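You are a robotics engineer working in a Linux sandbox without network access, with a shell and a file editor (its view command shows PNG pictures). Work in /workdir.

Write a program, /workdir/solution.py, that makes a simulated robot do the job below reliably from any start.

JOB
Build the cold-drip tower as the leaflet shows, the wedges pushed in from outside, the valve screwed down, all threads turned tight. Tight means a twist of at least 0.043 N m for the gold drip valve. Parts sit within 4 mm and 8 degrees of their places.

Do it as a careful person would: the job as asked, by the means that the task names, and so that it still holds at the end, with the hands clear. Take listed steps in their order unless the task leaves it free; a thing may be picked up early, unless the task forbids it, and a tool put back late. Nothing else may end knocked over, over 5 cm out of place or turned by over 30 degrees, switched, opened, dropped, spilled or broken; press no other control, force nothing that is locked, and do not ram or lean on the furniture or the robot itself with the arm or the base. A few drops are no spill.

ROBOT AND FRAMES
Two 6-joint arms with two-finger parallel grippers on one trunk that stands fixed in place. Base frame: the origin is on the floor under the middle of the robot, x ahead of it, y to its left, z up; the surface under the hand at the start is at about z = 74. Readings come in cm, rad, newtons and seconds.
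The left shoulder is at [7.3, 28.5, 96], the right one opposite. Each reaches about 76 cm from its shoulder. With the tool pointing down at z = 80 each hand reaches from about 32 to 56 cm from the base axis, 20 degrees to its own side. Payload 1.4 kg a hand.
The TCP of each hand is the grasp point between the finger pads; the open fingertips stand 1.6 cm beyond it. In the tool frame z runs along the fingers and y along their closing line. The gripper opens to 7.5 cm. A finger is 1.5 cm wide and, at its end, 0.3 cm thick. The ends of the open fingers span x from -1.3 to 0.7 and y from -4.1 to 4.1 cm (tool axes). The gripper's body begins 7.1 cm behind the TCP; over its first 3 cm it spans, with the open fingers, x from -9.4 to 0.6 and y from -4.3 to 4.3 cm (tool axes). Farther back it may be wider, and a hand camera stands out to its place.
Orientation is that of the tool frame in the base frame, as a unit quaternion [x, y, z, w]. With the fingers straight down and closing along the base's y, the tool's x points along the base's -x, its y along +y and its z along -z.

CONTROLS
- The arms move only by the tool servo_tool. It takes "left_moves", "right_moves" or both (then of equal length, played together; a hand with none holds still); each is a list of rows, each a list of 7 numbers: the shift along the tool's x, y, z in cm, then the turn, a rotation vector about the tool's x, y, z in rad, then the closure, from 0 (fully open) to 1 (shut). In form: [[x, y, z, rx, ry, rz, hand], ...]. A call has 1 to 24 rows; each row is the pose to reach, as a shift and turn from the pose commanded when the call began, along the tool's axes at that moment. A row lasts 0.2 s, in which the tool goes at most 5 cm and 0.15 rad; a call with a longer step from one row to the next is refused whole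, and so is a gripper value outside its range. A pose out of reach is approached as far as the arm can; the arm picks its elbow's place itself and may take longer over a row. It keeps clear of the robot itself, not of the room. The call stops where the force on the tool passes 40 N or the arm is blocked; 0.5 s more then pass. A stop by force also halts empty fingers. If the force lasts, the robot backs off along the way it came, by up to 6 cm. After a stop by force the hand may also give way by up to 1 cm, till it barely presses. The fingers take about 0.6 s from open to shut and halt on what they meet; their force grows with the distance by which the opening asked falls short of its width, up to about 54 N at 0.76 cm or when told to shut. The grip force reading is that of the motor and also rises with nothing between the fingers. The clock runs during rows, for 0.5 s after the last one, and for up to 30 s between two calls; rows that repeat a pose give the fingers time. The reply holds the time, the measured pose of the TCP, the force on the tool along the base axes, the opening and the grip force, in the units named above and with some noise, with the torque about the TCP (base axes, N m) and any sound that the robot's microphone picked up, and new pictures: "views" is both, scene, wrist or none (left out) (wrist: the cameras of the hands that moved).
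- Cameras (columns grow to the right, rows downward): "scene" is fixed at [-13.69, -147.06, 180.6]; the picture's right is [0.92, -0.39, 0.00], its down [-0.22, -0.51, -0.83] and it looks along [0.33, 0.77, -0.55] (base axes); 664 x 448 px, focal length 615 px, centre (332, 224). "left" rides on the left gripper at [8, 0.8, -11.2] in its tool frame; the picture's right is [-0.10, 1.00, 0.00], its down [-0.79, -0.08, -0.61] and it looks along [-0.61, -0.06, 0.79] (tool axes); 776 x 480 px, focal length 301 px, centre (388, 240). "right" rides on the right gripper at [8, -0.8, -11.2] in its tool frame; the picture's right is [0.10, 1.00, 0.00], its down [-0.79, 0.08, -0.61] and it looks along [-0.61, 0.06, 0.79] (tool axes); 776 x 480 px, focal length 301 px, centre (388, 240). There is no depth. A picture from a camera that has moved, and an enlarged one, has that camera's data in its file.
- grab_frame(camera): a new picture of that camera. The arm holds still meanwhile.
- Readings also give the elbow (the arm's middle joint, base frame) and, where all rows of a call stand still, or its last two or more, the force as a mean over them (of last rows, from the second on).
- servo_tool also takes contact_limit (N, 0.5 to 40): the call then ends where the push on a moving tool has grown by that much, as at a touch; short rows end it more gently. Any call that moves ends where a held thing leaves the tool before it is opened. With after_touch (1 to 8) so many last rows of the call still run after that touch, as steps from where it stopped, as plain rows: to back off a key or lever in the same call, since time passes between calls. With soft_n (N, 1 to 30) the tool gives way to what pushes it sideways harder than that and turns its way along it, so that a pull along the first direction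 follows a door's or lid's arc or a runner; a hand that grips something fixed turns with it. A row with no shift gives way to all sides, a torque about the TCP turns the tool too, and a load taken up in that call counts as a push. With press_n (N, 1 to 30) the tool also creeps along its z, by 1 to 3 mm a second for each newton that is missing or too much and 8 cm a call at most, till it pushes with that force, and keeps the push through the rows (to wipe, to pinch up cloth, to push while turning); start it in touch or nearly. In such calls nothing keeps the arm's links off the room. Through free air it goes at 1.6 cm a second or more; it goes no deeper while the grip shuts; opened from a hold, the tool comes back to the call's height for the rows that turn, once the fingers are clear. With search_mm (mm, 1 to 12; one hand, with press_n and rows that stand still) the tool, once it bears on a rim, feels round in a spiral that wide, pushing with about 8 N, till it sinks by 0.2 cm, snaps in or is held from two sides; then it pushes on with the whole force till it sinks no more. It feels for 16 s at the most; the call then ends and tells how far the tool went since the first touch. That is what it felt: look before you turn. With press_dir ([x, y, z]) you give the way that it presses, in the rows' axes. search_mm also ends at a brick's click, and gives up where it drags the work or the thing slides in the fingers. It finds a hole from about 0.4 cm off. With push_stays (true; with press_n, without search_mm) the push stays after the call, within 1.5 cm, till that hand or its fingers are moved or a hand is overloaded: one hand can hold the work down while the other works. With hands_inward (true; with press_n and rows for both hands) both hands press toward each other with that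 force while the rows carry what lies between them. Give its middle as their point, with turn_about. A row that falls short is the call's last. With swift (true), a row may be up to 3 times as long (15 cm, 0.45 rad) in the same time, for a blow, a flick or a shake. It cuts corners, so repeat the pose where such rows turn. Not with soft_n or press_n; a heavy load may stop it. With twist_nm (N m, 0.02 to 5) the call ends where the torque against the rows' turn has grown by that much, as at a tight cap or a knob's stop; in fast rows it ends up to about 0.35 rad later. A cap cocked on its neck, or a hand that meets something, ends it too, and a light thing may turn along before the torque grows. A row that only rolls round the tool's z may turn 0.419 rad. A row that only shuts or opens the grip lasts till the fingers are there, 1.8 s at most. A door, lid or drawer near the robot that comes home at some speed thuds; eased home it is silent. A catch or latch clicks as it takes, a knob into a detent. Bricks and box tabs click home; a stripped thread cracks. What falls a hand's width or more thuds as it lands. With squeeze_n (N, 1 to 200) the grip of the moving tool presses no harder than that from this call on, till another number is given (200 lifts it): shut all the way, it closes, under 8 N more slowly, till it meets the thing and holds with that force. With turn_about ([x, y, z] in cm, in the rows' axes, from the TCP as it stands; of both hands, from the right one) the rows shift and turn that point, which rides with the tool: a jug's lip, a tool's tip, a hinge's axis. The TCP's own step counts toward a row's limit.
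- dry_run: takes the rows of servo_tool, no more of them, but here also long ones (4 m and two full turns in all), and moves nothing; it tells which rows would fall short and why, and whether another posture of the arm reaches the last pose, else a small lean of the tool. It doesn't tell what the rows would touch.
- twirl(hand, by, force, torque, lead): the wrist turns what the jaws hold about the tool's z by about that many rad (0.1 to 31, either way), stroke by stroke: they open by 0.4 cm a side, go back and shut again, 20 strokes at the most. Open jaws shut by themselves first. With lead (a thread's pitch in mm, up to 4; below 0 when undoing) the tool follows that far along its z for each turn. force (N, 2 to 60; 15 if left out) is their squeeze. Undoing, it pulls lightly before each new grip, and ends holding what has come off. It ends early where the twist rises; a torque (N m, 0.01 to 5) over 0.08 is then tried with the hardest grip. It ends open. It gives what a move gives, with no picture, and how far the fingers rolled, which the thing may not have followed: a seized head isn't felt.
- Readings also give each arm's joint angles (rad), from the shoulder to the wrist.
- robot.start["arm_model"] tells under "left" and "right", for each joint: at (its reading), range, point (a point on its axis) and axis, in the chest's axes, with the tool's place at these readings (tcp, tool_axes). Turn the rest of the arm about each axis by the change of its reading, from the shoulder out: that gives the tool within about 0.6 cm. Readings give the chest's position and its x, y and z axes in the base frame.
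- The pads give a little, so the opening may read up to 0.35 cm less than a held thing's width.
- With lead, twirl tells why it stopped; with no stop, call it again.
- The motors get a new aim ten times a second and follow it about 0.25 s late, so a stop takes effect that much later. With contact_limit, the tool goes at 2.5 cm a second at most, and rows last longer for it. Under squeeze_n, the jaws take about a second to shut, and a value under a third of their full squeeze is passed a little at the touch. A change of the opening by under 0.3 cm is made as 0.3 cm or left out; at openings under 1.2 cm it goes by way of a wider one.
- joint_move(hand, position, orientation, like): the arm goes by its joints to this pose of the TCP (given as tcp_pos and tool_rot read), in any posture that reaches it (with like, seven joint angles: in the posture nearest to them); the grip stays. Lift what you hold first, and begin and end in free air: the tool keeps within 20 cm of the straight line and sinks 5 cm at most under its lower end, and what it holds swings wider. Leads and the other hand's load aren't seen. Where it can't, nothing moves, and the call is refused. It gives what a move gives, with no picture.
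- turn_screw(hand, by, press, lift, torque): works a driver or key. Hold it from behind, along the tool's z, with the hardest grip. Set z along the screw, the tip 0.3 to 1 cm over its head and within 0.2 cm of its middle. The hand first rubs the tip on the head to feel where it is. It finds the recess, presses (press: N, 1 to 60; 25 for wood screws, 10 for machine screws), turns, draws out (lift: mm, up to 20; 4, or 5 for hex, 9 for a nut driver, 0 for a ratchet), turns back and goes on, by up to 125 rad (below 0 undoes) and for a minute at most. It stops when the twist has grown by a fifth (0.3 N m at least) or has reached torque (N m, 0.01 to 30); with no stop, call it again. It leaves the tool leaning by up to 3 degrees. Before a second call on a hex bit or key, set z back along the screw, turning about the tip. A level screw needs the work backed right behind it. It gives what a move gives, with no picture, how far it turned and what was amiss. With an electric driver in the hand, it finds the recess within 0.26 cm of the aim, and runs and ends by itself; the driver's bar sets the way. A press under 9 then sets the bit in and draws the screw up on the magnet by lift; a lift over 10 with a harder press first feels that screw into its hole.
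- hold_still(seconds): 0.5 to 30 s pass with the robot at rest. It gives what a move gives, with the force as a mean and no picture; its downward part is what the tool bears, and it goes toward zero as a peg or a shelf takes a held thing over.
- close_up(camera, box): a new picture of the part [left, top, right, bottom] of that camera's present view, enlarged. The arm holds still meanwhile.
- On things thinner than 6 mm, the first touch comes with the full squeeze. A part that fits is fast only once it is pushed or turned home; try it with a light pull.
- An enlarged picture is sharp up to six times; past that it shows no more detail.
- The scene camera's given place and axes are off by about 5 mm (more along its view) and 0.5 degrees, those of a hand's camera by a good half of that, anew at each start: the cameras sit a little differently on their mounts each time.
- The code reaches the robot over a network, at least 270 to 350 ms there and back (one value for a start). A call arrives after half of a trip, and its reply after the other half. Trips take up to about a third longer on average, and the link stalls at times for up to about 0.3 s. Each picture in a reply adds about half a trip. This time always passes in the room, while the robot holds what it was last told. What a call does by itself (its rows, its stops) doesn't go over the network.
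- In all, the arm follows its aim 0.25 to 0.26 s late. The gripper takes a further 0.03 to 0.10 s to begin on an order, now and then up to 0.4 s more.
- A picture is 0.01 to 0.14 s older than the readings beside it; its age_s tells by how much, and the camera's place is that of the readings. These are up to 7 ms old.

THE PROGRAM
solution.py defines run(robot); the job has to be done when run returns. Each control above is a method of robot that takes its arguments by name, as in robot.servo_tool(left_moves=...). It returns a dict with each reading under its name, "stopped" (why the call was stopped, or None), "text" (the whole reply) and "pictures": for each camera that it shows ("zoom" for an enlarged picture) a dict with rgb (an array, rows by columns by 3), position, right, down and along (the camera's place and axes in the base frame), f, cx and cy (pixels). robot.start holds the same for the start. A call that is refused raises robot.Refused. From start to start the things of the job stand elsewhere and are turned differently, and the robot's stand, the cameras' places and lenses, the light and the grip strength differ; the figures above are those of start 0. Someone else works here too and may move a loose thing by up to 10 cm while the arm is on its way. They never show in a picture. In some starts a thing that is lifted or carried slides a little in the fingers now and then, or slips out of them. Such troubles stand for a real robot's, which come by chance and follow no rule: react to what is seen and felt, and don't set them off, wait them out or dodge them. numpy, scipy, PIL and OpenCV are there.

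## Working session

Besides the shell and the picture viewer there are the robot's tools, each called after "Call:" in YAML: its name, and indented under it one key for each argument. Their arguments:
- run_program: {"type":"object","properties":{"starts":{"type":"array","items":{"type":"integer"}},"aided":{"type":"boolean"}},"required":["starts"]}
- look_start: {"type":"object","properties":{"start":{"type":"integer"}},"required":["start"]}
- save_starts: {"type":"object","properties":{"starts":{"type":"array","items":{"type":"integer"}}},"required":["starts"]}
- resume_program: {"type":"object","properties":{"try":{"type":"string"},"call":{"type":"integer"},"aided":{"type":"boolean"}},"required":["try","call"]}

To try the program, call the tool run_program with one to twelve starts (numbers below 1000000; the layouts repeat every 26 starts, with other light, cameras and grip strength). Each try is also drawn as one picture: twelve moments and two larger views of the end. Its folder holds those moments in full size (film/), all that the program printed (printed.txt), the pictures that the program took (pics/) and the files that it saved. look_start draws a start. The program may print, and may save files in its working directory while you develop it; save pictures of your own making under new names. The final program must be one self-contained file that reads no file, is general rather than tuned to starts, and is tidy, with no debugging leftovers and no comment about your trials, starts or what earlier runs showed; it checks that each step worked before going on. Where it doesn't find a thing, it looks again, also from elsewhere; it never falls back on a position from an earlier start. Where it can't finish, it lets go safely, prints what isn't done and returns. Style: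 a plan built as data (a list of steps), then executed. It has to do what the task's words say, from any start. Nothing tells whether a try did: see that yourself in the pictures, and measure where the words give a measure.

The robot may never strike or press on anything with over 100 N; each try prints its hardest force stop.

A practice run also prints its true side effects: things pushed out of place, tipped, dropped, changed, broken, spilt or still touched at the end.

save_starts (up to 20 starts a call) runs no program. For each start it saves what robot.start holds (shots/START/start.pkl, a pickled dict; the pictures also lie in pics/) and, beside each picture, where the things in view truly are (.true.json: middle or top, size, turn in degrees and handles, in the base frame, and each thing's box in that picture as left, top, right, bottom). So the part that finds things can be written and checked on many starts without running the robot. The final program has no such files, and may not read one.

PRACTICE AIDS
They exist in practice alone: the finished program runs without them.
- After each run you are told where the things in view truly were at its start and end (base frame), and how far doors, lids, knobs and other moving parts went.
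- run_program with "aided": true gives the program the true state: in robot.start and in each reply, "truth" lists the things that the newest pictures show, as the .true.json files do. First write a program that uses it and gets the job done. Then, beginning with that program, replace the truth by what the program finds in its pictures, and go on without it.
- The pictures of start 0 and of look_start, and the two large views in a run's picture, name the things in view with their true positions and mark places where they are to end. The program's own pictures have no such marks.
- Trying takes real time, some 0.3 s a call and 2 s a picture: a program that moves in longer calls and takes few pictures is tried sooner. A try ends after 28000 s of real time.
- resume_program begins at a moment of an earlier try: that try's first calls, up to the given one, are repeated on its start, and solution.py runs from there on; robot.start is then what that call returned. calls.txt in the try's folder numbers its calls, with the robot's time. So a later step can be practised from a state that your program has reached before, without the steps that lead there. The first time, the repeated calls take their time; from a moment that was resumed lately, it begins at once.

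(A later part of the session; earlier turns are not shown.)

```bash
cd /workdir && cat src/00*.py src/10_geometry.py src/15_kinematics.py src/20_shapes.py
```

```text
"""Builds the cold-drip tower of the leaflet with two soft arms.

Every part has an edge model that is fitted to the pictures of the hand cameras.  The fits calibrate
the arms, find the parts and steer each part into its seat.  Lengths are in cm and angles in rad.
"""
import itertools
from collections import namedtuple

import cv2
import numpy as np
from scipy.spatial.distance import cdist
from scipy.spatial.transform import Rotation

cv2.setNumThreads(1)

TABLE = 74.0
X, Y, Z = np.eye(3)
DEG = np.pi / 180


# ---------------------------------------------------------------- geometry

def unit(v):
    return v / (np.linalg.norm(v, axis=-1, keepdims=True) + 1e-12)


def skew(v):
    return np.array([[0, -v[2], v[1]], [v[2], 0, -v[0]], [-v[1], v[0], 0.0]])


def cross(a, b):
    return a[..., [1, 2, 0]] * b[..., [2, 0, 1]] - a[..., [2, 0, 1]] * b[..., [1, 2, 0]]


def turn(vector):
    """The rotation matrix of a rotation vector."""
    return cv2.Rodrigues(np.asarray(vector, float))[0]


def turn_of(matrix):
    """The rotation vector of a rotation matrix."""
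    axis = np.array([matrix[2, 1] - matrix[1, 2], matrix[0, 2] - matrix[2, 0], matrix[1, 0] - matrix[0, 1]]) / 2
    sine, cosine = np.linalg.norm(axis), (matrix[0, 0] + matrix[1, 1] + matrix[2, 2] - 1) / 2
    if cosine < -0.99:
        return Rotation.from_matrix(matrix).as_rotvec()
    return axis * (np.arctan2(sine, cosine) / sine) if sine > 1e-12 else axis


def pose(position=(0, 0, 0), rotation=None):
    result = np.eye(4)
    result[:3, 3] = position
    if rotation is not None:
        result[:3, :3] = rotation
    return result


def flat_pose(x, y, yaw=0.0, z=TABLE):
    return pose((x, y, z), turn(Z * yaw))


def inverse(p):
    return pose(-p[:3, :3].T @ p[:3, 3], p[:3, :3].T)


def carry(p, points):
    return np.asarray(points, float) @ p[:3, :3].T + p[:3, 3]


def shifted(p, shift):
    return pose(p[:3, 3] + shift, p[:3, :3])


def nudged(p, step):
    """The pose shifted by step[:3] and turned about its origin by step[3:], in the outer axes."""
    return pose(p[:3, 3] + step[:3], turn(step[3:]) @ p[:3, :3])


def difference(goal, start):
    """The step that nudges start onto goal."""
    return np.concatenate([goal[:3, 3] - start[:3, 3], turn_of(goal[:3, :3] @ start[:3, :3].T)])


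def about(point, vector):
    """The motion that turns by a rotation vector about a point."""
    rotation = turn(vector)
    return pose(point - rotation @ point, rotation)


def yaw_of(p):
    return np.arctan2(p[1, 0], p[0, 0])


def lean_of(p):
    return np.arccos(np.clip(p[2, 2], -1, 1))


def wrap(angle, period=2 * np.pi):
    return (angle + period / 2) % period - period / 2


def swing(a, b):
    """The smallest rotation vector that takes direction a to direction b."""
    axis = cross(a, b)
    return unit(axis) * np.arctan2(np.linalg.norm(axis), a @ b)


def tool_axes(heading, tilt):
    """Fingers that close level and point down, then tilted toward the heading."""
    return turn(Z * heading) @ turn(-Y * tilt) @ np.diag([-1.0, 1.0, -1.0])


# ---------------------------------------------------------------- kinematics of an arm, from its shoulder

AXES = (2, 1, 1, 1, 0, 2)
LINKS = np.array([(0, 0, 0), (2.01, 0, 0), (0, 0, 26.4), (24.49, 0, 6.0), (0, 0, -7.38), (0, 0, 0)])
FLANGE = pose((-4.405, 0, -16.645), np.diag([-1.0, 1.0, -1.0]))
LOWEST = np.array([-2.5, -1.536, -1.536, -3.107, -1.536, -2.059])
HIGHEST = np.array([2.5, 2.059, 1.483, -0.035, 1.536, 2.059])


def chain(joints):
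    """The frames of the six links and the tool, for each row of joint angles."""
    joints = np.reshape(joints, (-1, 6))
    frames = np.tile(np.eye(4), (len(joints), 7, 1, 1))
    frames[:, :6, :3, 3], frames[:, 6] = LINKS, FLANGE
    cosine, sine = np.cos(joints), np.sin(joints)
    for i, axis in enumerate(AXES):
        a, b = (axis + 1) % 3, (axis + 2) % 3
        frames[:, i, a, a] = frames[:, i, b, b] = cosine[:, i]
        frames[:, i, b, a], frames[:, i, a, b] = sine[:, i], -sine[:, i]
    for i in range(1, 7):
        frames[:, i] = frames[:, i - 1] @ frames[:, i]
    return frames


def joints_for(tools):
    """The joint angles, elbow up, for tool poses; not numbers where a pose is beyond the arm's length."""
    wrist = tools @ inverse(FLANGE)
    bearing = np.arctan2(wrist[..., 1, 3], wrist[..., 0, 3])
    cosine, sine = np.cos(bearing)[..., None], np.sin(bearing)[..., None]
    onward = cosine * wrist[..., 0, :] + sine * wrist[..., 1, :]
    sideways = cosine * wrist[..., 1, :] - sine * wrist[..., 0, :]
    pitch = np.arctan2(onward[..., 2], wrist[..., 2, 2])
    out = onward[..., 3] - LINKS[4, 2] * np.sin(pitch) - LINKS[1, 0]
    up = wrist[..., 2, 3] - LINKS[4, 2] * np.cos(pitch)
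    upper, lower, span = LINKS[2, 2], np.linalg.norm(LINKS[3]), np.hypot(out, up)
    with np.errstate(invalid='ignore'):
        shoulder = np.arctan2(out, up) - np.arccos((upper ** 2 + span ** 2 - lower ** 2) / (2 * upper * span))
        elbow = np.arccos((span ** 2 - upper ** 2 - lower ** 2) / (2 * upper * lower)) - np.arctan2(LINKS[3, 0], LINKS[3, 2])
    return np.stack([bearing, shoulder, elbow, pitch - shoulder - elbow, -np.arcsin(np.clip(sideways[..., 2], -1, 1)),
                     np.arctan2(sideways[..., 0], sideways[..., 1])], -1)


def jacobian(frames, point):
    """The nudge of the tool, about a point, for each joint's turn."""
    axes = frames[range(6), :3, AXES]
    return np.hstack([cross(axes, point - frames[:6, :3, 3]), axes]).T


def read_joints(reply, side):
    sign = 1 if side == 'right' else -1
    raw = np.array(reply[side + '_joint angles'])[[0, 1, 3, 4, 5, 6]]
    return (raw - np.pi / 2 * np.array([0, 0, 1, 1, 1, 0])) * (sign, 1, 1, 1, -sign, -sign)


# ---------------------------------------------------------------- models of the things

class Shape:
    """A solid of boxes and one profile turned about z, with the edges that a camera can see on it."""
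    SPACING = 0.08

    def __init__(self, boxes=(), profile=(), lines=(), rings=(), clear=False):
        self.boxes = np.array(boxes, float).reshape(-1, 3, 2)
        self.profile = np.array(profile, float).reshape(-1, 2)
        self.clear, self.rings = clear, rings
        self.round = not len(self.boxes)
        points, tangents = [], []
        for a, b in np.array(lines, float).reshape(-1, 2, 3):
            count = max(2, int(np.linalg.norm(b - a) / self.SPACING) - 1)
            points.append(a + np.outer(np.arange(1, count + 1) / (count + 1), b - a))
            tangents.append(np.tile(unit(b - a), (count, 1)))
        for radius, height in rings:
            a = np.linspace(0, 2 * np.pi, int(2 * np.pi * radius / self.SPACING), endpoint=False)
            points.append(np.column_stack([radius * np.cos(a), radius * np.sin(a), 0 * a + height]))
            tangents.append(np.column_stack([-np.sin(a), np.cos(a), 0 * a]))
        self.points, self.tangents = np.vstack(points), np.vstack(tangents)
        self.labels = np.concatenate([np.full(len(p), i) for i, p in enumerate(points)])
        self.walls = np.hstack([self.profile, np.roll(self.profile, -1, axis=0)])
        self.walls = self.walls[self.walls[:, 0] + self.walls[:, 2] > 0]
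        low, high = self.points.min(0), self.points.max(0)
        if self.round:
            high = np.array([*[self.profile[:, 0].max()] * 2, self.profile[:, 1].max()])
            low = np.array([-high[0], -high[0], self.profile[:, 1].min()])
        self.low, self.high = low, high
        self.middle, self.radius = (low + high) / 2, np.linalg.norm(high - low) / 2
        self.corners = np.array(list(itertools.product(*zip(low, high))))
        self.drums = np.array([(max(r0, r1), z0, z1) for r0, z0, r1, z1 in self.walls if z1 > z0 and self.round]).reshape(-1, 3)
        self.hull, self.pieces = self.points[::9], [np.array(list(itertools.product(*part))) for part in self.boxes]
        if self.round:
            a = np.arange(12) * np.pi / 6
            self.pieces = [np.vstack([np.column_stack([r * np.cos(a), r * np.sin(a), 0 * a + z]) for r, z in wall.reshape(2, 2)])
                           for wall in self.walls if wall[3] > wall[1]]
            self.hull = np.vstack(self.pieces)

    def distance(self, points):
        """How far points (in the shape's frame) lie outside the solid, with turned parts taken as filled."""
        if self.round:
            radius, low, high = self.drums.T
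            beyond = np.stack([np.hypot(points[:, :1], points[:, 1:2]) - radius,
                               np.abs(points[:, 2:] - (low + high) / 2) - (high - low) / 2], -1)
        else:
            beyond = np.abs(points[:, None] - self.boxes.mean(2)) - (self.boxes[..., 1] - self.boxes[..., 0]) / 2
        return (np.sqrt((np.maximum(beyond, 0) ** 2).sum(2)) + np.minimum(beyond.max(2), 0)).min(1)

    def outline(self, eye):
        """Points and tangents of the lines along which the outer turned walls end, seen from the eye."""
        points, tangents = [np.zeros((0, 3))], [np.zeros((0, 3))]
        reach, bearing, before = np.hypot(eye[0], eye[1]) + 1e-9, np.arctan2(eye[1], eye[0]), None
        for r0, z0, r1, z1 in self.walls[:self.walls[:, 3].argmax() + 2] if self.round else ():
            cosine = (r0 + (r1 - r0) * (eye[2] - z0) / (max(z1 - z0, 1e-6))) / reach
            angle = np.arccos(np.clip(cosine, -1, 1))
            count = int(np.hypot(r1 - r0, z1 - z0) / self.SPACING) - 1
            for side in (-1, 1):
                if count >= 3 and abs(cosine) < 0.95:
                    a = bearing + side * angle
                    start, end = (np.array([r * np.cos(a), r * np.sin(a), z]) for r, z in ((r0, z0), (r1, z1)))
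                    points.append(start + np.outer(np.arange(1, count + 1) / (count + 1), end - start))
                    tangents.append(np.tile(unit(end - start), (count, 1)))
                if before is not None and (r0, z0) not in self.rings and r0 > 0:
                    a = bearing + side * np.arange(before, angle, self.SPACING / r0)
                    points.append(np.column_stack([r0 * np.cos(a), r0 * np.sin(a), 0 * a + z0]))
                    tangents.append(np.column_stack([-np.sin(a), np.cos(a), 0 * a]))
            before = angle
        return np.vstack(points), np.vstack(tangents)

    def hides(self, points, eye):
        """Which of the points (in the shape's frame) the solid hides from the eye."""
        hidden = np.zeros(len(points), bool)
        if self.clear:
            return hidden
        ray = unit(eye - points) + 1e-9
        length = np.linalg.norm(eye - points, axis=1)[:, None]
        if len(self.boxes):
            ends = (self.boxes[None] - points[:, None, :, None]) / ray[:, None, :, None]
            near = np.minimum(ends[..., 0], ends[..., 1]).max(2)
            far = np.maximum(ends[..., 0], ends[..., 1]).min(2)
            hidden |= (np.minimum(far, length) - np.maximum(near, 0) > 0.06).any(1)
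        if len(self.walls):
            r0, z0, r1, z1 = self.walls.T
            (px, py, pz), (dx, dy, dz) = points.T[:, :, None], ray.T[:, :, None]
            level = z0 == z1
            t = (z0[level] - pz) / dz
            radius = np.hypot(px + t * dx, py + t * dy)
            hidden |= ((t > 0.06) & (t < length) & ((radius - r0[level]) * (radius - r1[level]) < 0)).any(1)
            r0, z0, r1, z1 = self.walls[~level].T
            slope = (r1 - r0) / (z1 - z0)
            radius = r0 + slope * (pz - z0)
            a = dx ** 2 + dy ** 2 - (slope * dz) ** 2 + 1e-12
            b = px * dx + py * dy - radius * slope * dz
            root = b ** 2 - a * (px ** 2 + py ** 2 - radius ** 2)
            for sign in (-1, 1):
                t = (sign * np.sqrt(np.abs(root)) - b) / a
                z = pz + t * dz
                hidden |= ((root > 1e-3) & (t > 0.06) & (t < length) & ((z - z0) * (z - z1) < 0)).any(1)
        return hidden


def loop(points):
    return list(zip(points, points[1:] + points[:1]))


def frame_lines(x0, x1, y, z):
    return loop([(x0, -y, z), (x1, -y, z), (x1, y, z), (x0, y, z)])


def post_lines(x0, x1, y, z0, z1):
    return [((x, side, z0), (x, side, z1)) for x in (x0, x1) for side in (-y, y)]


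def box_lines(x0, x1, y, z0, z1):
    return frame_lines(x0, x1, y, z0) + frame_lines(x0, x1, y, z1) + post_lines(x0, x1, y, z0, z1)


def box(x0, x1, y, z0, z1):
    return (x0, x1), (-y, y), (z0, z1)


SLOT_AT = 7.2
SLOT_HALF = 0.67


def board(x, y, height, slot, slot_floor, hole, hole_floor):
    """A board with two slots and a round hole; floors at zero let them go right through."""
    inner, outer = SLOT_AT - SLOT_HALF, SLOT_AT + SLOT_HALF
    boxes = [((-x, x), (max(slot, hole), y), (0, height)), ((-x, x), (-y, -max(slot, hole)), (0, height))]
    lines = box_lines(-x, x, y, 0, height)
    for side in (-1, 1):
        boxes += [box(*sorted((side * hole, side * inner)), y, 0, height), box(*sorted((side * outer, side * x)), y, 0, height)]
        boxes += [((side * SLOT_AT - 1, side * SLOT_AT + 1), sorted((s * slot, s * y)), (0, height)) for s in (-1, 1)]
        lines += frame_lines(side * inner, side * outer, slot, height) + frame_lines(side * inner, side * outer, slot, slot_floor)
    if hole_floor:
        boxes += [box(-x, x, y, 0, slot_floor), box(-hole, hole, y, 0, hole_floor)]
    wall = min(hole * 1.42, y)
    profile = [(hole, hole_floor), (wall, hole_floor), (wall, height), (hole, height)]
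    return Shape(boxes, profile, lines, [(hole, height), (hole, hole_floor)])


def upright():
    t, chamfer = 0.6, 0.2
    stages = [(1.5, 0.0, 1.6), (2.5, 1.6, LOWER_SHOULDER), (1.8, LOWER_SHOULDER, UPPER_SHOULDER), (1.1, UPPER_SHOULDER, 23.8)]
    lines = post_lines(-t, t, 1.5, chamfer, 1.6) + frame_lines(-t + chamfer, t - chamfer, 1.5 - chamfer, 0)
    lines += post_lines(-t, t, 2.5, 1.6, LOWER_SHOULDER) + frame_lines(-t, t, 2.5, 1.6)
    lines += post_lines(-t, t, 1.8, LOWER_SHOULDER, UPPER_SHOULDER - chamfer) + post_lines(-t, t, 1.1, UPPER_SHOULDER, 23.8 - chamfer)
    lines += frame_lines(-t + chamfer, t - chamfer, 1.1 - chamfer, 23.8)
    for side in (-1, 1):
        lines += [((-t, side * 2.5, LOWER_SHOULDER), (t, side * 2.5, LOWER_SHOULDER))]
        lines += [((x, side * 1.8, LOWER_SHOULDER), (x, side * 2.5, LOWER_SHOULDER)) for x in (-t, t)]
        lines += [((chamfer - t, side * (1.8 - chamfer), UPPER_SHOULDER), (t - chamfer, side * (1.8 - chamfer), UPPER_SHOULDER))]
        lines += loop([(side * t, y, z) for y, z in ((-0.44, 21.88), (0.44, 21.88), (0.44, 22.76), (-0.44, 22.76))])
    boxes = [box(-t, t, y, z0, z1 - chamfer * (z1 > 20)) for y, z0, z1 in stages]
    boxes[0] = box(-t, t, 1.5, chamfer, 1.6)
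    return Shape(boxes + [box(chamfer - t, t - chamfer, 1.1 - chamfer, 0, 23.8)], lines=lines)


def wedge():
    head, pin, half, high, tip = 1.9, 2.5, 0.34, 0.7, 0.14
    plan = [(0, -half), (pin - 0.64, -half), (pin, -tip), (pin, tip), (pin - 0.64, half), (0, half)]
    lines = box_lines(0.04 - head, -0.02, 0.76, 0.04, 1.77) + [((pin, y, 0), (pin, y, high)) for y in (-tip, tip)]
    for z in (0, high):
        lines += loop([(x, y, z) for x, y in plan])[:-1]
    return Shape([box(0.04 - head, -0.02, 0.76, 0.04, 1.77), box(0, pin - 0.64, half, 0, high), box(0, pin, tip, 0, high)], lines=lines)


def shelf_rest():
    rails = [((-8.0, 8.0), (y - 0.6, y + 0.6), (0, 1.2)) for y in (-4.5, 4.5)]
    lines = [np.add(line, (0, y, 0)) for y in (-4.5, 4.5) for line in box_lines(-8.0, 8.0, 0.6, 0, 1.2)]
    return Shape(rails + [box(-1.2, 1.2, 3.9, 0, 0.4)], lines=lines + [((x, -3.9, 0.4), (x, 3.9, 0.4)) for x in (-1.2, 1.2)])


def turned(profile, marked, clear=False):
    """A turned part; marked lists the corners of its profile that show as rings."""
    return Shape(profile=profile, rings=[profile[i] for i in marked], clear=clear)


def glass(height):
    return [(0, 0), (1.8, 0), (2.09, 2.6), (2.63, 2.6), (2.8, 2.8), (2.8, height), (2.55, height), (2.55, 2.95), (1.72, 2.95),
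            (1.68, 0.4), (0, 0.4)]


LOWER_SHOULDER, UPPER_SHOULDER = 11.2, 20.7
SHAPES = {
    'base': board(10.5, 5.5, 2.0, 1.565, 0.35, 3.02, 1.55),
    'upright': upright(),
    'short shelf': board(9.0, 2.9, 1.2, 1.865, 0, 2.18, 0),
    'long shelf': board(10.5, 2.9, 1.2, 1.165, 0, 2.18, 0),
    'wedge': wedge(),
    'dish': turned([(0, 0), (2.8, 0), (2.9, 0.1), (2.9, 1.48), (2.74, 1.48), (2.66, 0.4), (0, 0.4)], (3, 4, 5)),
    'carafe': turned([(0, 0), (2.26, 0), (2.5, 0.29), (2.5, 4.06), (2.27, 4.54), (1.98, 5.14), (1.7, 5.44), (1.7, 6.2), (1.44, 6.2),
                      (1.44, 5.44), (2.3, 4.0), (2.3, 0.4), (0, 0.4)], (7, 8), clear=True),
    'collar': turned([(1.0, 0), (1.3, 0), (1.35, 0.8), (2.4, 0.86), (2.4, 1.9), (2.3, 1.9), (0.98, 1.1)], (4, 6)),
    'brewing glass': turned(glass(5.3), (1, 3, 5, 6, 8, 9), clear=True),
    'basket': turned([(0, 0), (1.6, 0), (1.6, 2.8), (2.2, 2.8), (2.45, 3.1), (2.45, 3.84), (2.8, 3.84), (2.8, 4.7), (2.76, 4.7),
                      (2.76, 4.05), (2.3, 4.05), (2.38, 3.3), (1.51, 2.91), (1.51, 0.3), (0, 0.3)], (7, 10, 11, 12, 13)),
    'spreader': turned([(0, 0), (2.45, 0), (2.45, 0.3), (0.6, 0.3), (0.6, 0.8), (0.78, 0.9), (0.78, 1.8), (0.55, 2.0), (0, 2.0)], (2,)),
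    'blue glass': turned(glass(7.5), (1, 3, 5, 6), clear=True),
    'lid': turned([(0.48, 0), (2.45, 0), (2.47, 0.72), (2.8, 0.72), (2.8, 1.63), (2.68, 1.75), (0.54, 1.75), (0.48, 1.65)], (4, 6)),
    'valve': turned([(0, 0), (0.15, 0), (0.3, 0.74), (0.3, 7.0), (0.87, 7.0), (0.87, 7.6), (1.3, 7.6), (1.3, 8.72), (0.9, 8.9), (0, 8.9)],
                    (4, 6, 7)),
    'rack': Shape([box(-7.5, 7.5, 4.0, 0, 1.95)], lines=box_lines(-7.5, 7.5, 4.0, 0, 1.95)),
    'rest': shelf_rest(),
    'leaflet': Shape([box(0, 0.3, 21.0, 0, 29.7)], lines=loop([(0, -21.0, 0), (0, 21.0, 0), (0, 21.0, 29.7), (0, -21.0, 29.7)])),
    'stand': Shape([box(-2.8, 2.8, 2.8, 0, 0.9), box(-1.29, 1.29, 1.29, 0.9, 8.15)], rings=[(0.4, 8.15)],
                   lines=box_lines(-2.8, 2.8, 2.8, 0, 0.9) + box_lines(-1.29, 1.29, 1.29, 0.9, 8.15)),
}cat: 'src/00*.py': No such file or directory
```

```bash
cd /workdir && cat src/30_vision.py src/35_finding.py
```

```text
# ---------------------------------------------------------------- fitting a model to a picture

Fit = namedtuple('Fit', 'pose information support length share')
Fit.__doc__ = """A fitted pose and how well the picture fixes it; the part of the edges in sight that was found,
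their length, and what share they are of the thing's edges."""


class View:
    """A picture, the pose of its camera, and the solids that may stand in the line of sight."""

    def __init__(self, picture, camera):
        self.rgb, self.camera = picture['rgb'], camera
        self.focal, self.centre = picture['f'], np.array([picture['cx'], picture['cy']]) - 0.5
        self.size = np.array(self.rgb.shape[1::-1])
        self.mask = np.zeros(self.rgb.shape[:2], np.uint8)
        self.solids, self.balls = [], np.zeros((0, 4))
        self.levels = {}

    def level(self, scale):
        """The picture with evened-out noise, reduced by a power of two."""
        if scale not in self.levels:
            if scale == 1:
                self.levels[1] = cv2.GaussianBlur(16 * np.sqrt(self.rgb + np.float32(8)), (0, 0), 0.7)
            else:
                self.levels[scale] = cv2.pyrDown(self.level(scale // 2))
        return self.levels[scale]

    def project(self, points):
        """Pixels and depths of points."""
        local = (points - self.camera[:3, 3]) @ self.camera[:3, :3]
        depth = np.maximum(local[..., 2], 1e-3)
        return self.centre + self.focal * local[..., :2] / depth[..., None], depth

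    def on_level(self, pixels, height):
        """Where the rays of these pixels meet a level plane."""
        flat = (np.asarray(pixels, float) - self.centre) / self.focal
        rays = np.concatenate([flat, np.ones_like(flat[..., :1])], -1) @ self.camera[:3, :3].T
        return self.camera[:3, 3] + rays * (height - self.camera[2, 3]) / np.minimum(rays[..., 2:], -1e-3)

    def shows(self, pixels, margin=4):
        inside = ((pixels >= margin) & (pixels < self.size - margin)).all(-1)
        index = np.clip(pixels, 0, self.size - 1).astype(int)
        return inside & (self.mask[index[..., 1], index[..., 0]] == 0)

    def edges(self, shape, where, gap=4.0, most=320):
        """Visible edge points of a shape, in its frame and about gap pixels apart, their tangents, and the edges' length."""
        eye = carry(inverse(where), self.camera[:3, 3])
        points, tangents = map(np.vstack, zip((shape.points, shape.tangents), shape.outline(eye)))
        shown = np.flatnonzero(self.shows(self.project(carry(where, points))[0]))
        apart = shape.SPACING * self.focal / np.linalg.norm(eye - shape.middle)
        stride = max(1, int(gap / apart), len(shown) // (2 * most))
        points, tangents = points[shown[::stride]], tangents[shown[::stride]]
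        keep = ~shape.hides(points, eye) & (np.abs((unit(points - eye) * tangents).sum(1)) < 0.96)
        outer = carry(where, points)
        rays = unit(outer - self.camera[:3, 3])
        for other, there in self.solids:
            offset = carry(there, other.middle) - self.camera[:3, 3]
            near = keep & (offset @ offset - (rays @ offset) ** 2 < other.radius ** 2)
            if near.any():
                back = inverse(there)
                keep[near] = ~other.hides(carry(back, outer[near]), carry(back, self.camera[:3, 3]))
        offsets = self.balls[:, :3] - self.camera[:3, 3]
        along = rays @ offsets.T
        within = self.balls[:, 3] ** 2 - (offsets ** 2).sum(1) + along ** 2
        length = np.linalg.norm(outer - self.camera[:3, 3], axis=1)[:, None]
        keep &= ~((within > 0) & (along > 0) & (along - np.sqrt(np.abs(within)) < length)).any(1)
        return points[keep], tangents[keep], keep.sum() * stride * shape.SPACING

    def whole_length(self, shape, where):
        """The length of the edges that would show with nothing in the way."""
        eye = carry(inverse(where), self.camera[:3, 3])
        points = np.vstack([shape.points, shape.outline(eye)[0]])[::7]
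        return (~shape.hides(points, eye)).sum() * 7 * shape.SPACING

    def cover(self, points, mask):
        """Marks the hull of points in a mask."""
        pixels, depth = self.project(points)
        if depth.min() > 0.5:
            cv2.fillConvexPoly(mask, cv2.convexHull(np.clip(pixels, -2e4, 2e4).astype(np.int32)), 1)

    def normals(self, where, points, tangents):
        """Pixels of edge points, the edges' normals in the picture, and how a nudge moves them along these."""
        outer = carry(where, points)
        pixels, depth = self.project(outer)
        along = unit(self.project(outer + 0.01 * tangents @ where[:3, :3].T)[0] - pixels)
        normal = along[:, ::-1] * (-1, 1)
        flat = (pixels - self.centre) / self.focal
        pull = np.column_stack([normal, -(normal * flat).sum(1)]) @ self.camera[:3, :3].T * (self.focal / depth)[:, None]
        return pixels, normal, np.hstack([pull, cross(outer - where[:3, 3], pull)])

    def steps(self, pixels, normal, reach, scale):
        """How sharply the colour changes across each edge, pixel by pixel within reach of it."""
        across = np.arange(-reach - 2, reach + 3)[None, :, None] * normal[:, None] + pixels[:, None] / scale
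        along = (normal[:, ::-1] * (-1.5, 1.5))[:, None]
        places = np.vstack([across - along, across, across + along]).astype(np.float32)
        colours = cv2.remap(self.level(scale), places, None, cv2.INTER_LINEAR, borderMode=cv2.BORDER_REPLICATE)
        colours = colours.reshape(3, len(pixels), -1, 3).mean(0)
        return np.sqrt(((colours[:, 2:] - colours[:, :-2]) ** 2).mean(2)) / 2


def nearest_edges(steps, spread):
    """For each row of steps, the offset and the strength of the likeliest edge."""
    middle, before, after = steps[:, 1:-1], steps[:, :-2], steps[:, 2:]
    offsets = np.arange(middle.shape[1]) - middle.shape[1] // 2
    peaks = (middle >= before) & (middle > after)
    merit = peaks * np.maximum(middle - 0.5, 0) / (middle + 4) * np.exp(-0.5 * (offsets / spread) ** 2)
    rows, best = np.arange(len(steps)), merit.argmax(1)
    a, b, c = before[rows, best], middle[rows, best], after[rows, best]
    return offsets[best] + np.clip(0.5 * (a - c) / np.minimum(a - 2 * b + c, -1e-6), -0.5, 0.5), b * (merit[rows, best] > 0)


def fit_pose(view, shape, start, prior, slack=0.3, centre=None):
    """Fits a shape to a view from a start that is within slack of the truth.

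    prior is the information about the pose, which holds around centre (the start if left out)."""
    where, centre = start, start if centre is None else centre
    pixels_per_cm = view.focal / np.linalg.norm(carry(start, shape.middle) - view.camera[:3, 3])
    spread = max(slack * pixels_per_cm, 2.0)
    for spread in np.geomspace(spread, 1.3, 3 + int(2 * np.log2(spread / 1.3))):
        scale = 2 ** int(np.clip(np.log2(spread / 2.5), 0, 3))
        points, tangents, length = view.edges(shape, where, gap=max(4.0, 2.0 * scale))
        if len(points) < 10:
            return Fit(start, np.zeros((6, 6)), 0.0, 0.0, 0.0)
        pixels, normal, slope = view.normals(where, points, tangents)
        offset, strength = nearest_edges(view.steps(pixels, normal, int(2 * spread / scale) + 1, scale), spread / scale)
        offset, step = offset * scale, np.zeros(6)
        trust = np.minimum(strength / 3, 1) * min(1.0, 25 / len(points)) / ((0.35 * spread) ** 2 + (0.025 * pixels_per_cm) ** 2)
        away = difference(centre, where)
        for width in (1.5, 0.8, 0.5, 0.5):
            weight = trust / (1 + ((offset - slope @ step) / (width * spread)) ** 2) ** 2
            information = slope.T @ (slope * weight[:, None])
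            step = np.linalg.solve(information + prior, slope.T @ (weight * offset) + prior @ away)
        where = nudged(where, step)
    found = (np.abs(offset - slope @ step) < max(1.0, 0.035 * pixels_per_cm)) & (strength > 1.0)
    spots, apart = pixels + normal * (offset * found)[:, None], length / len(points)
    weight = 1 / (cdist(spots, spots) <= 0.55 * apart * pixels_per_cm).sum(1)
    share = (len(points) >= 20) * length / view.whole_length(shape, where)
    return Fit(where, information, weight @ found / weight.sum(), weight.sum() * apart, share)


def edge_maps(view, scale):
    """For eight directions of an edge's normal, how strong such an edge is at or near each pixel."""
    key = 'edges', scale
    if key not in view.levels:
        image = view.level(scale)
        gx, gy = cv2.Sobel(image, cv2.CV_32F, 1, 0) / 8, cv2.Sobel(image, cv2.CV_32F, 0, 1) / 8
        xx, xy, yy = (cv2.GaussianBlur(cv2.transform(p, np.full((1, 3), 1 / 3)), (0, 0), 0.7) for p in (gx * gx, gx * gy, gy * gy))
        maps = []
        for a in np.arange(8) * np.pi / 8:
            contrast = np.sqrt(np.maximum((xx - yy) * np.float32(np.cos(2 * a)) + xy * np.float32(2 * np.sin(2 * a)) - 0.7 * (xx + yy), 0) / 0.3)
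            maps.append(cv2.GaussianBlur(contrast / (contrast + 2), (0, 0), 0.8))
        view.levels[key] = (np.array(maps) * 255).astype(np.uint8)
    return view.levels[key]


def match(view, shape, where, shifts, scale):
    """How well the shape's edges meet the picture's, for each shift of its pose."""
    points, tangents, _ = view.edges(shape, where, gap=3.0 * scale, most=90)
    if len(points) < 10:
        return np.zeros(len(shifts))
    normal = view.normals(where, points, tangents)[1]
    bins = np.round(np.arctan2(normal[:, 1], normal[:, 0]) * 8 / np.pi).astype(int) % 8
    maps = edge_maps(view, scale)
    index = view.project(carry(where, points)[None] + shifts[:, None])[0] / scale + 0.5
    columns, rows = (np.clip(index[..., i], 0, maps.shape[2 - i] - 1).astype(int) for i in (0, 1))
    inside = (index > 0).all(2) & (index < maps.shape[:0:-1]).all(2)
    return np.where(inside, maps[bins, rows, columns], 50).mean(1) / 255


def search(view, shape, start, prior, reach, yaws=(0.0,), tries=2):
    """Looks for a shape within reach of a start pose, across the line of sight, and fits it."""
    ray = carry(start, shape.middle) - view.camera[:3, 3]
    pixel = np.linalg.norm(ray) / view.focal
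    scale = 2 ** int(np.clip(np.log2(reach / pixel / 7), 0, np.clip(np.log2(shape.radius / pixel / 12), 0, 3)))
    sideways = unit(cross(ray, Z) + 1e-3 * X)
    onward = cross(Z, sideways) / max(abs(unit(ray)[2]), 0.4) if abs(unit(ray)[2]) > 0.3 else unit(cross(sideways, ray))
    grid = np.arange(-int(reach / pixel / scale), int(reach / pixel / scale) + 1, max(1, int(reach / pixel / scale / 14))) * pixel * scale
    shifts = (grid[:, None, None] * sideways + grid[None, :, None] * onward).reshape(-1, 3)
    starts = [about(carry(start, shape.middle), Z * yaw) @ start for yaw in yaws]
    scores = np.array([match(view, shape, s, shifts, scale) for s in starts])
    fits = []
    for _ in range(tries):
        i, j = np.unravel_index(scores.argmax(), scores.shape)
        fits.append(fit_pose(view, shape, shifted(starts[i], shifts[j]), prior, 2.0 * pixel * scale, start))
        scores[max(i - 1, 0):i + 2, np.linalg.norm(shifts - shifts[j], axis=1) < 3 * pixel * scale] = 0
    return max(fits, key=lambda f: f.support)


# ---------------------------------------------------------------- finding things on the table

Kind = namedtuple('Kind', 'count stuff turns')
Kind.__doc__ = "How many there are, what they look made of, and how often they look the same in a full turn."
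KINDS = {
    'leaflet': Kind(1, 'paper', 1), 'base': Kind(1, 'wood', 2), 'long shelf': Kind(1, 'wood', 2),
    'short shelf': Kind(1, 'wood', 2), 'rack': Kind(1, 'warm', 2), 'upright': Kind(2, 'wood', 2),
    'stand': Kind(1, 'warm', 4), 'blue glass': Kind(1, 'blue', 0), 'dish': Kind(1, 'gold', 0), 'lid': Kind(1, 'wood', 0),
    'rest': Kind(1, 'warm', 2), 'valve': Kind(1, 'warm', 1), 'wedge': Kind(2, 'warm', 1), 'collar': Kind(1, 'white', 0),
    'spreader': Kind(1, 'white', 0), 'basket': Kind(1, 'steel', 0), 'brewing glass': Kind(1, 'glass', 0),
    'carafe': Kind(1, 'glass', 0),
}
LOOK_ALIKE = (('long shelf', 'short shelf'), ('lid', 'dish', 'basket', 'collar', 'spreader', 'brewing glass', 'carafe'))
TABLE_LOW, TABLE_HIGH = np.array([15, -80]), np.array([88, 66])
RACK_PITCH, KNOB = 9.0, 8.2
WHITE_MIDDLES = {'collar': 1.1, 'spreader': 2.0}
LEAST_SUPPORT = {'base': 0.65, 'long shelf': 0.68, 'short shelf': 0.68, 'rack': 0.6, 'blue glass': 0.42, 'brewing glass': 0.42, 'carafe': 0.42,
                 'basket': 0.5, 'wedge': 0.5, 'valve': 0.5, 'spreader': 0.5}


def resting(kind, x, y, yaw):
    """The pose of a thing that lies in its usual way with its middle over a spot."""
    lean, height = {'valve': (84 * DEG, 0.48), 'leaflet': (0.55, 0), 'upright': (0, 0.4),
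                    'short shelf': (0, 0.7), 'long shelf': (0, 0.7)}.get(kind, (0, 0))
    rotation = turn(Z * yaw) @ turn(Y * lean)
    return pose((*((x, y) - (rotation @ SHAPES[kind].middle)[:2]), TABLE + height), rotation)


def resting_doubt(kind, where, shift=1.0, yaw=0.2):
    """How far a thing that rests on the table may be from its usual pose."""
    rise, lean = {'valve': (0.04, 0.07), 'leaflet': (1.5, 0.05), 'upright': (0.03, 0.006), 'short shelf': (0.6, 0.1),
                  'long shelf': (0.6, 0.1)}.get(kind, (0.01, 0.002))
    pivot = where[:3, :3] @ (KNOB * Z if kind == 'valve' else SHAPES[kind].middle * (1, 1, 0))
    return doubt(shift, lean, rise, yaw if KINDS[kind].turns else 1e-3, pivot)


def ramp(values, low, high):
    return np.clip((values - low) / (high - low), 0, 1)


def stuffs(view):
    """For each kind of stuff, how much each pixel of the halved picture looks like it, judged against the table."""
    if 'stuffs' not in view.levels:
        red, green, blue = cv2.split(2 * np.log(view.level(2)))
        light, warmth = (red + green + blue) / 3, red - blue
        bare = (np.abs(warmth) < 0.22) & (view.mask[::2, ::2] == 0)
        bare &= light > np.percentile(np.append(light[bare], 0), 70) - 0.5
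        for width in (0.1, 0.06, 0.04):
            sums = cv2.resize(np.dstack([light, warmth, 0 * light + 1]) * (bare[..., None] + np.float32(1e-4)), None, fx=0.125,
                              fy=0.125, interpolation=cv2.INTER_AREA)
            sums = cv2.resize(cv2.GaussianBlur(sums, (0, 0), width * sums.shape[1]), light.shape[::-1])
            lighter, warmer = light - sums[..., 0] / sums[..., 2], warmth - sums[..., 1] / sums[..., 2]
            bare &= (np.abs(lighter) < 2.5 * width) & (np.abs(warmer) < 0.04 + width / 2)
        warm, cold = ramp(warmer, 0.05, 0.2), ramp(-warmer, 0.06, 0.2)
        plain = 1 - np.maximum(ramp(warmer, 0.12, 0.25), cold)
        view.levels['stuffs'] = {
            'table': plain * (1 - warm) * ramp(lighter, -0.45, -0.25) * ramp(lighter, 0.25, 0.12), 'warm': warm, 'blue': cold,
            'wood': np.maximum(warm, ramp(-lighter, 0.15, 0.4) * ramp(warmer, -0.03, 0.05)) * ramp(lighter, 0.05, -0.1),
            'gold': np.maximum(ramp(warmer, 0.3, 0.7), ramp(lighter, 0.1, 0.25)), 'white': plain * ramp(lighter, 0.03, 0.12),
            'steel': plain * ramp(np.abs(lighter), 0.08, 0.25), 'paper': 0 * cold + 1,
            'glass': plain * ramp(-lighter, 0.02, 0.08) * ramp(lighter, -0.7, -0.4)}
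    return view.levels['stuffs']


def patches(view, shape, where, most=70):
    """Points, level with a thing's middle, that show inside its outline and in a ring around it."""
    middle = carry(where, shape.middle)
    lens = {'rgb': np.zeros((64, 64, 3)), 'cx': 32.5, 'cy': 32.5}
    ray = middle - view.camera[:3, 3]
    lens['f'] = 30 * np.linalg.norm(ray) / (shape.radius + 1.3)
    sketch = View(lens, pose(view.camera[:3, 3], turn(swing(Z, unit(ray)))))
    for piece in shape.pieces:
        sketch.cover(carry(where, piece), sketch.mask)
    away = cv2.distanceTransform(1 - sketch.mask, cv2.DIST_L2, 3) * (shape.radius + 1.3) / 30
    found = [np.argwhere(part)[:, ::-1] for part in (away == 0, (away > 0.25) & (away < 1.3))]
    return [sketch.on_level(pixels[np.linspace(0, len(pixels) - 1, most).astype(int)], middle[2]) for pixels in found]


def sampled(view, stuff, points, taken, unknown):
    """How much the picture looks like a stuff at these points."""
    pixels = view.project(points)[0]
    columns, rows = np.moveaxis(np.clip(pixels, 0, view.size - 1).astype(int), -1, 0)
    known = (np.abs(pixels - view.size / 2) < view.size / 2).all(-1) & (taken[rows, columns] == 0)
    return np.where(known, stuffs(view)[stuff][rows // 2, columns // 2], unknown)


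def likeness(view, kind, where, shifts, taken):
    """For each shift of a thing's pose, how much its inside looks like its stuff, and its surroundings like the table."""
    inside, around = (points + shifts[:, None] for points in patches(view, SHAPES[kind], where))
    return sampled(view, KINDS[kind].stuff, inside, taken, 0.35).mean(1), sampled(view, 'table', around, taken, 0.5).mean(1)


def sightings(view, kind, taken, most=4):
    """The likeliest poses of a thing in a view, by its outline and colour; taken marks what is explained already."""
    shape, (_, stuff, turns) = SHAPES[kind], KINDS[kind]
    lying = resting(kind, 0, 0, 0)
    width, length = np.sort(np.abs(lying[:2, :3]) @ (shape.high - shape.low))
    step = {'rest': 0.6, 'valve': 0.4}.get(kind, np.clip(width / 7, 0.35, 1.0) if turns else 0.4)
    yaws = np.linspace(0, 2 * np.pi / turns, int(1.3 * length / step / turns), endpoint=False) if turns else [0.0]
    yaws = np.arange(-3, 4) * 0.05 if kind == 'leaflet' else yaws
    xs, ys = np.mgrid[TABLE_LOW[0]:TABLE_HIGH[0]:step, TABLE_LOW[1]:TABLE_HIGH[1]:step]
    spots = np.dstack([xs, ys, np.full(xs.shape, carry(lying, shape.middle)[2])])
    depth, window = view.project(spots)[1], (int(width / step) | 1,) * 2
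    filled = cv2.blur(sampled(view, stuff, spots, taken, 0), window)
    around = cv2.blur(sampled(view, 'table', spots, taken, 0.4), np.multiply(window, 3))
    spots = spots[(filled > (0.12 if kind == 'rest' else 0.3)) & (around > (0.45 if width < 3 else 0.2))
                  & (depth > 8) & (depth < view.focal * width / 5)]
    cells, found = np.floor(unit(spots - view.camera[:3, 3])[:, :2] * 3.5), [np.zeros((0, 4))]
    for cell in np.unique(cells, axis=0):
        there = spots[(cells == cell).all(1)]
        starts, shifts = [resting(kind, *there.mean(0)[:2], yaw) for yaw in yaws], there - there.mean(0)
        scores = np.array([np.prod(likeness(view, kind, start, shifts, taken), 0) for start in starts])
        if len(yaws) < 8 and turns < 2:
            scale = 2 ** int(np.clip(np.log2(0.9 * step * view.focal / view.project(there.mean(0))[1]), 0, 3))
            scores = np.sqrt(scores) * [1.4 * match(view, shape, start, shifts, scale) for start in starts]
        found.append(np.column_stack([scores.max(0), there[:, :2], np.take(yaws, scores.argmax(0))]))
    found, result = np.vstack(found), []
    while len(found) and len(result) < most and found[:, 0].max() > 0.25:
        best = found[found[:, 0].argmax()]
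        result.append(resting(kind, *best[1:]))
        found = found[np.linalg.norm(found[:, 1:3] - best[1:3], axis=1) > max(width, length / 3) * 0.8]
    return result
```

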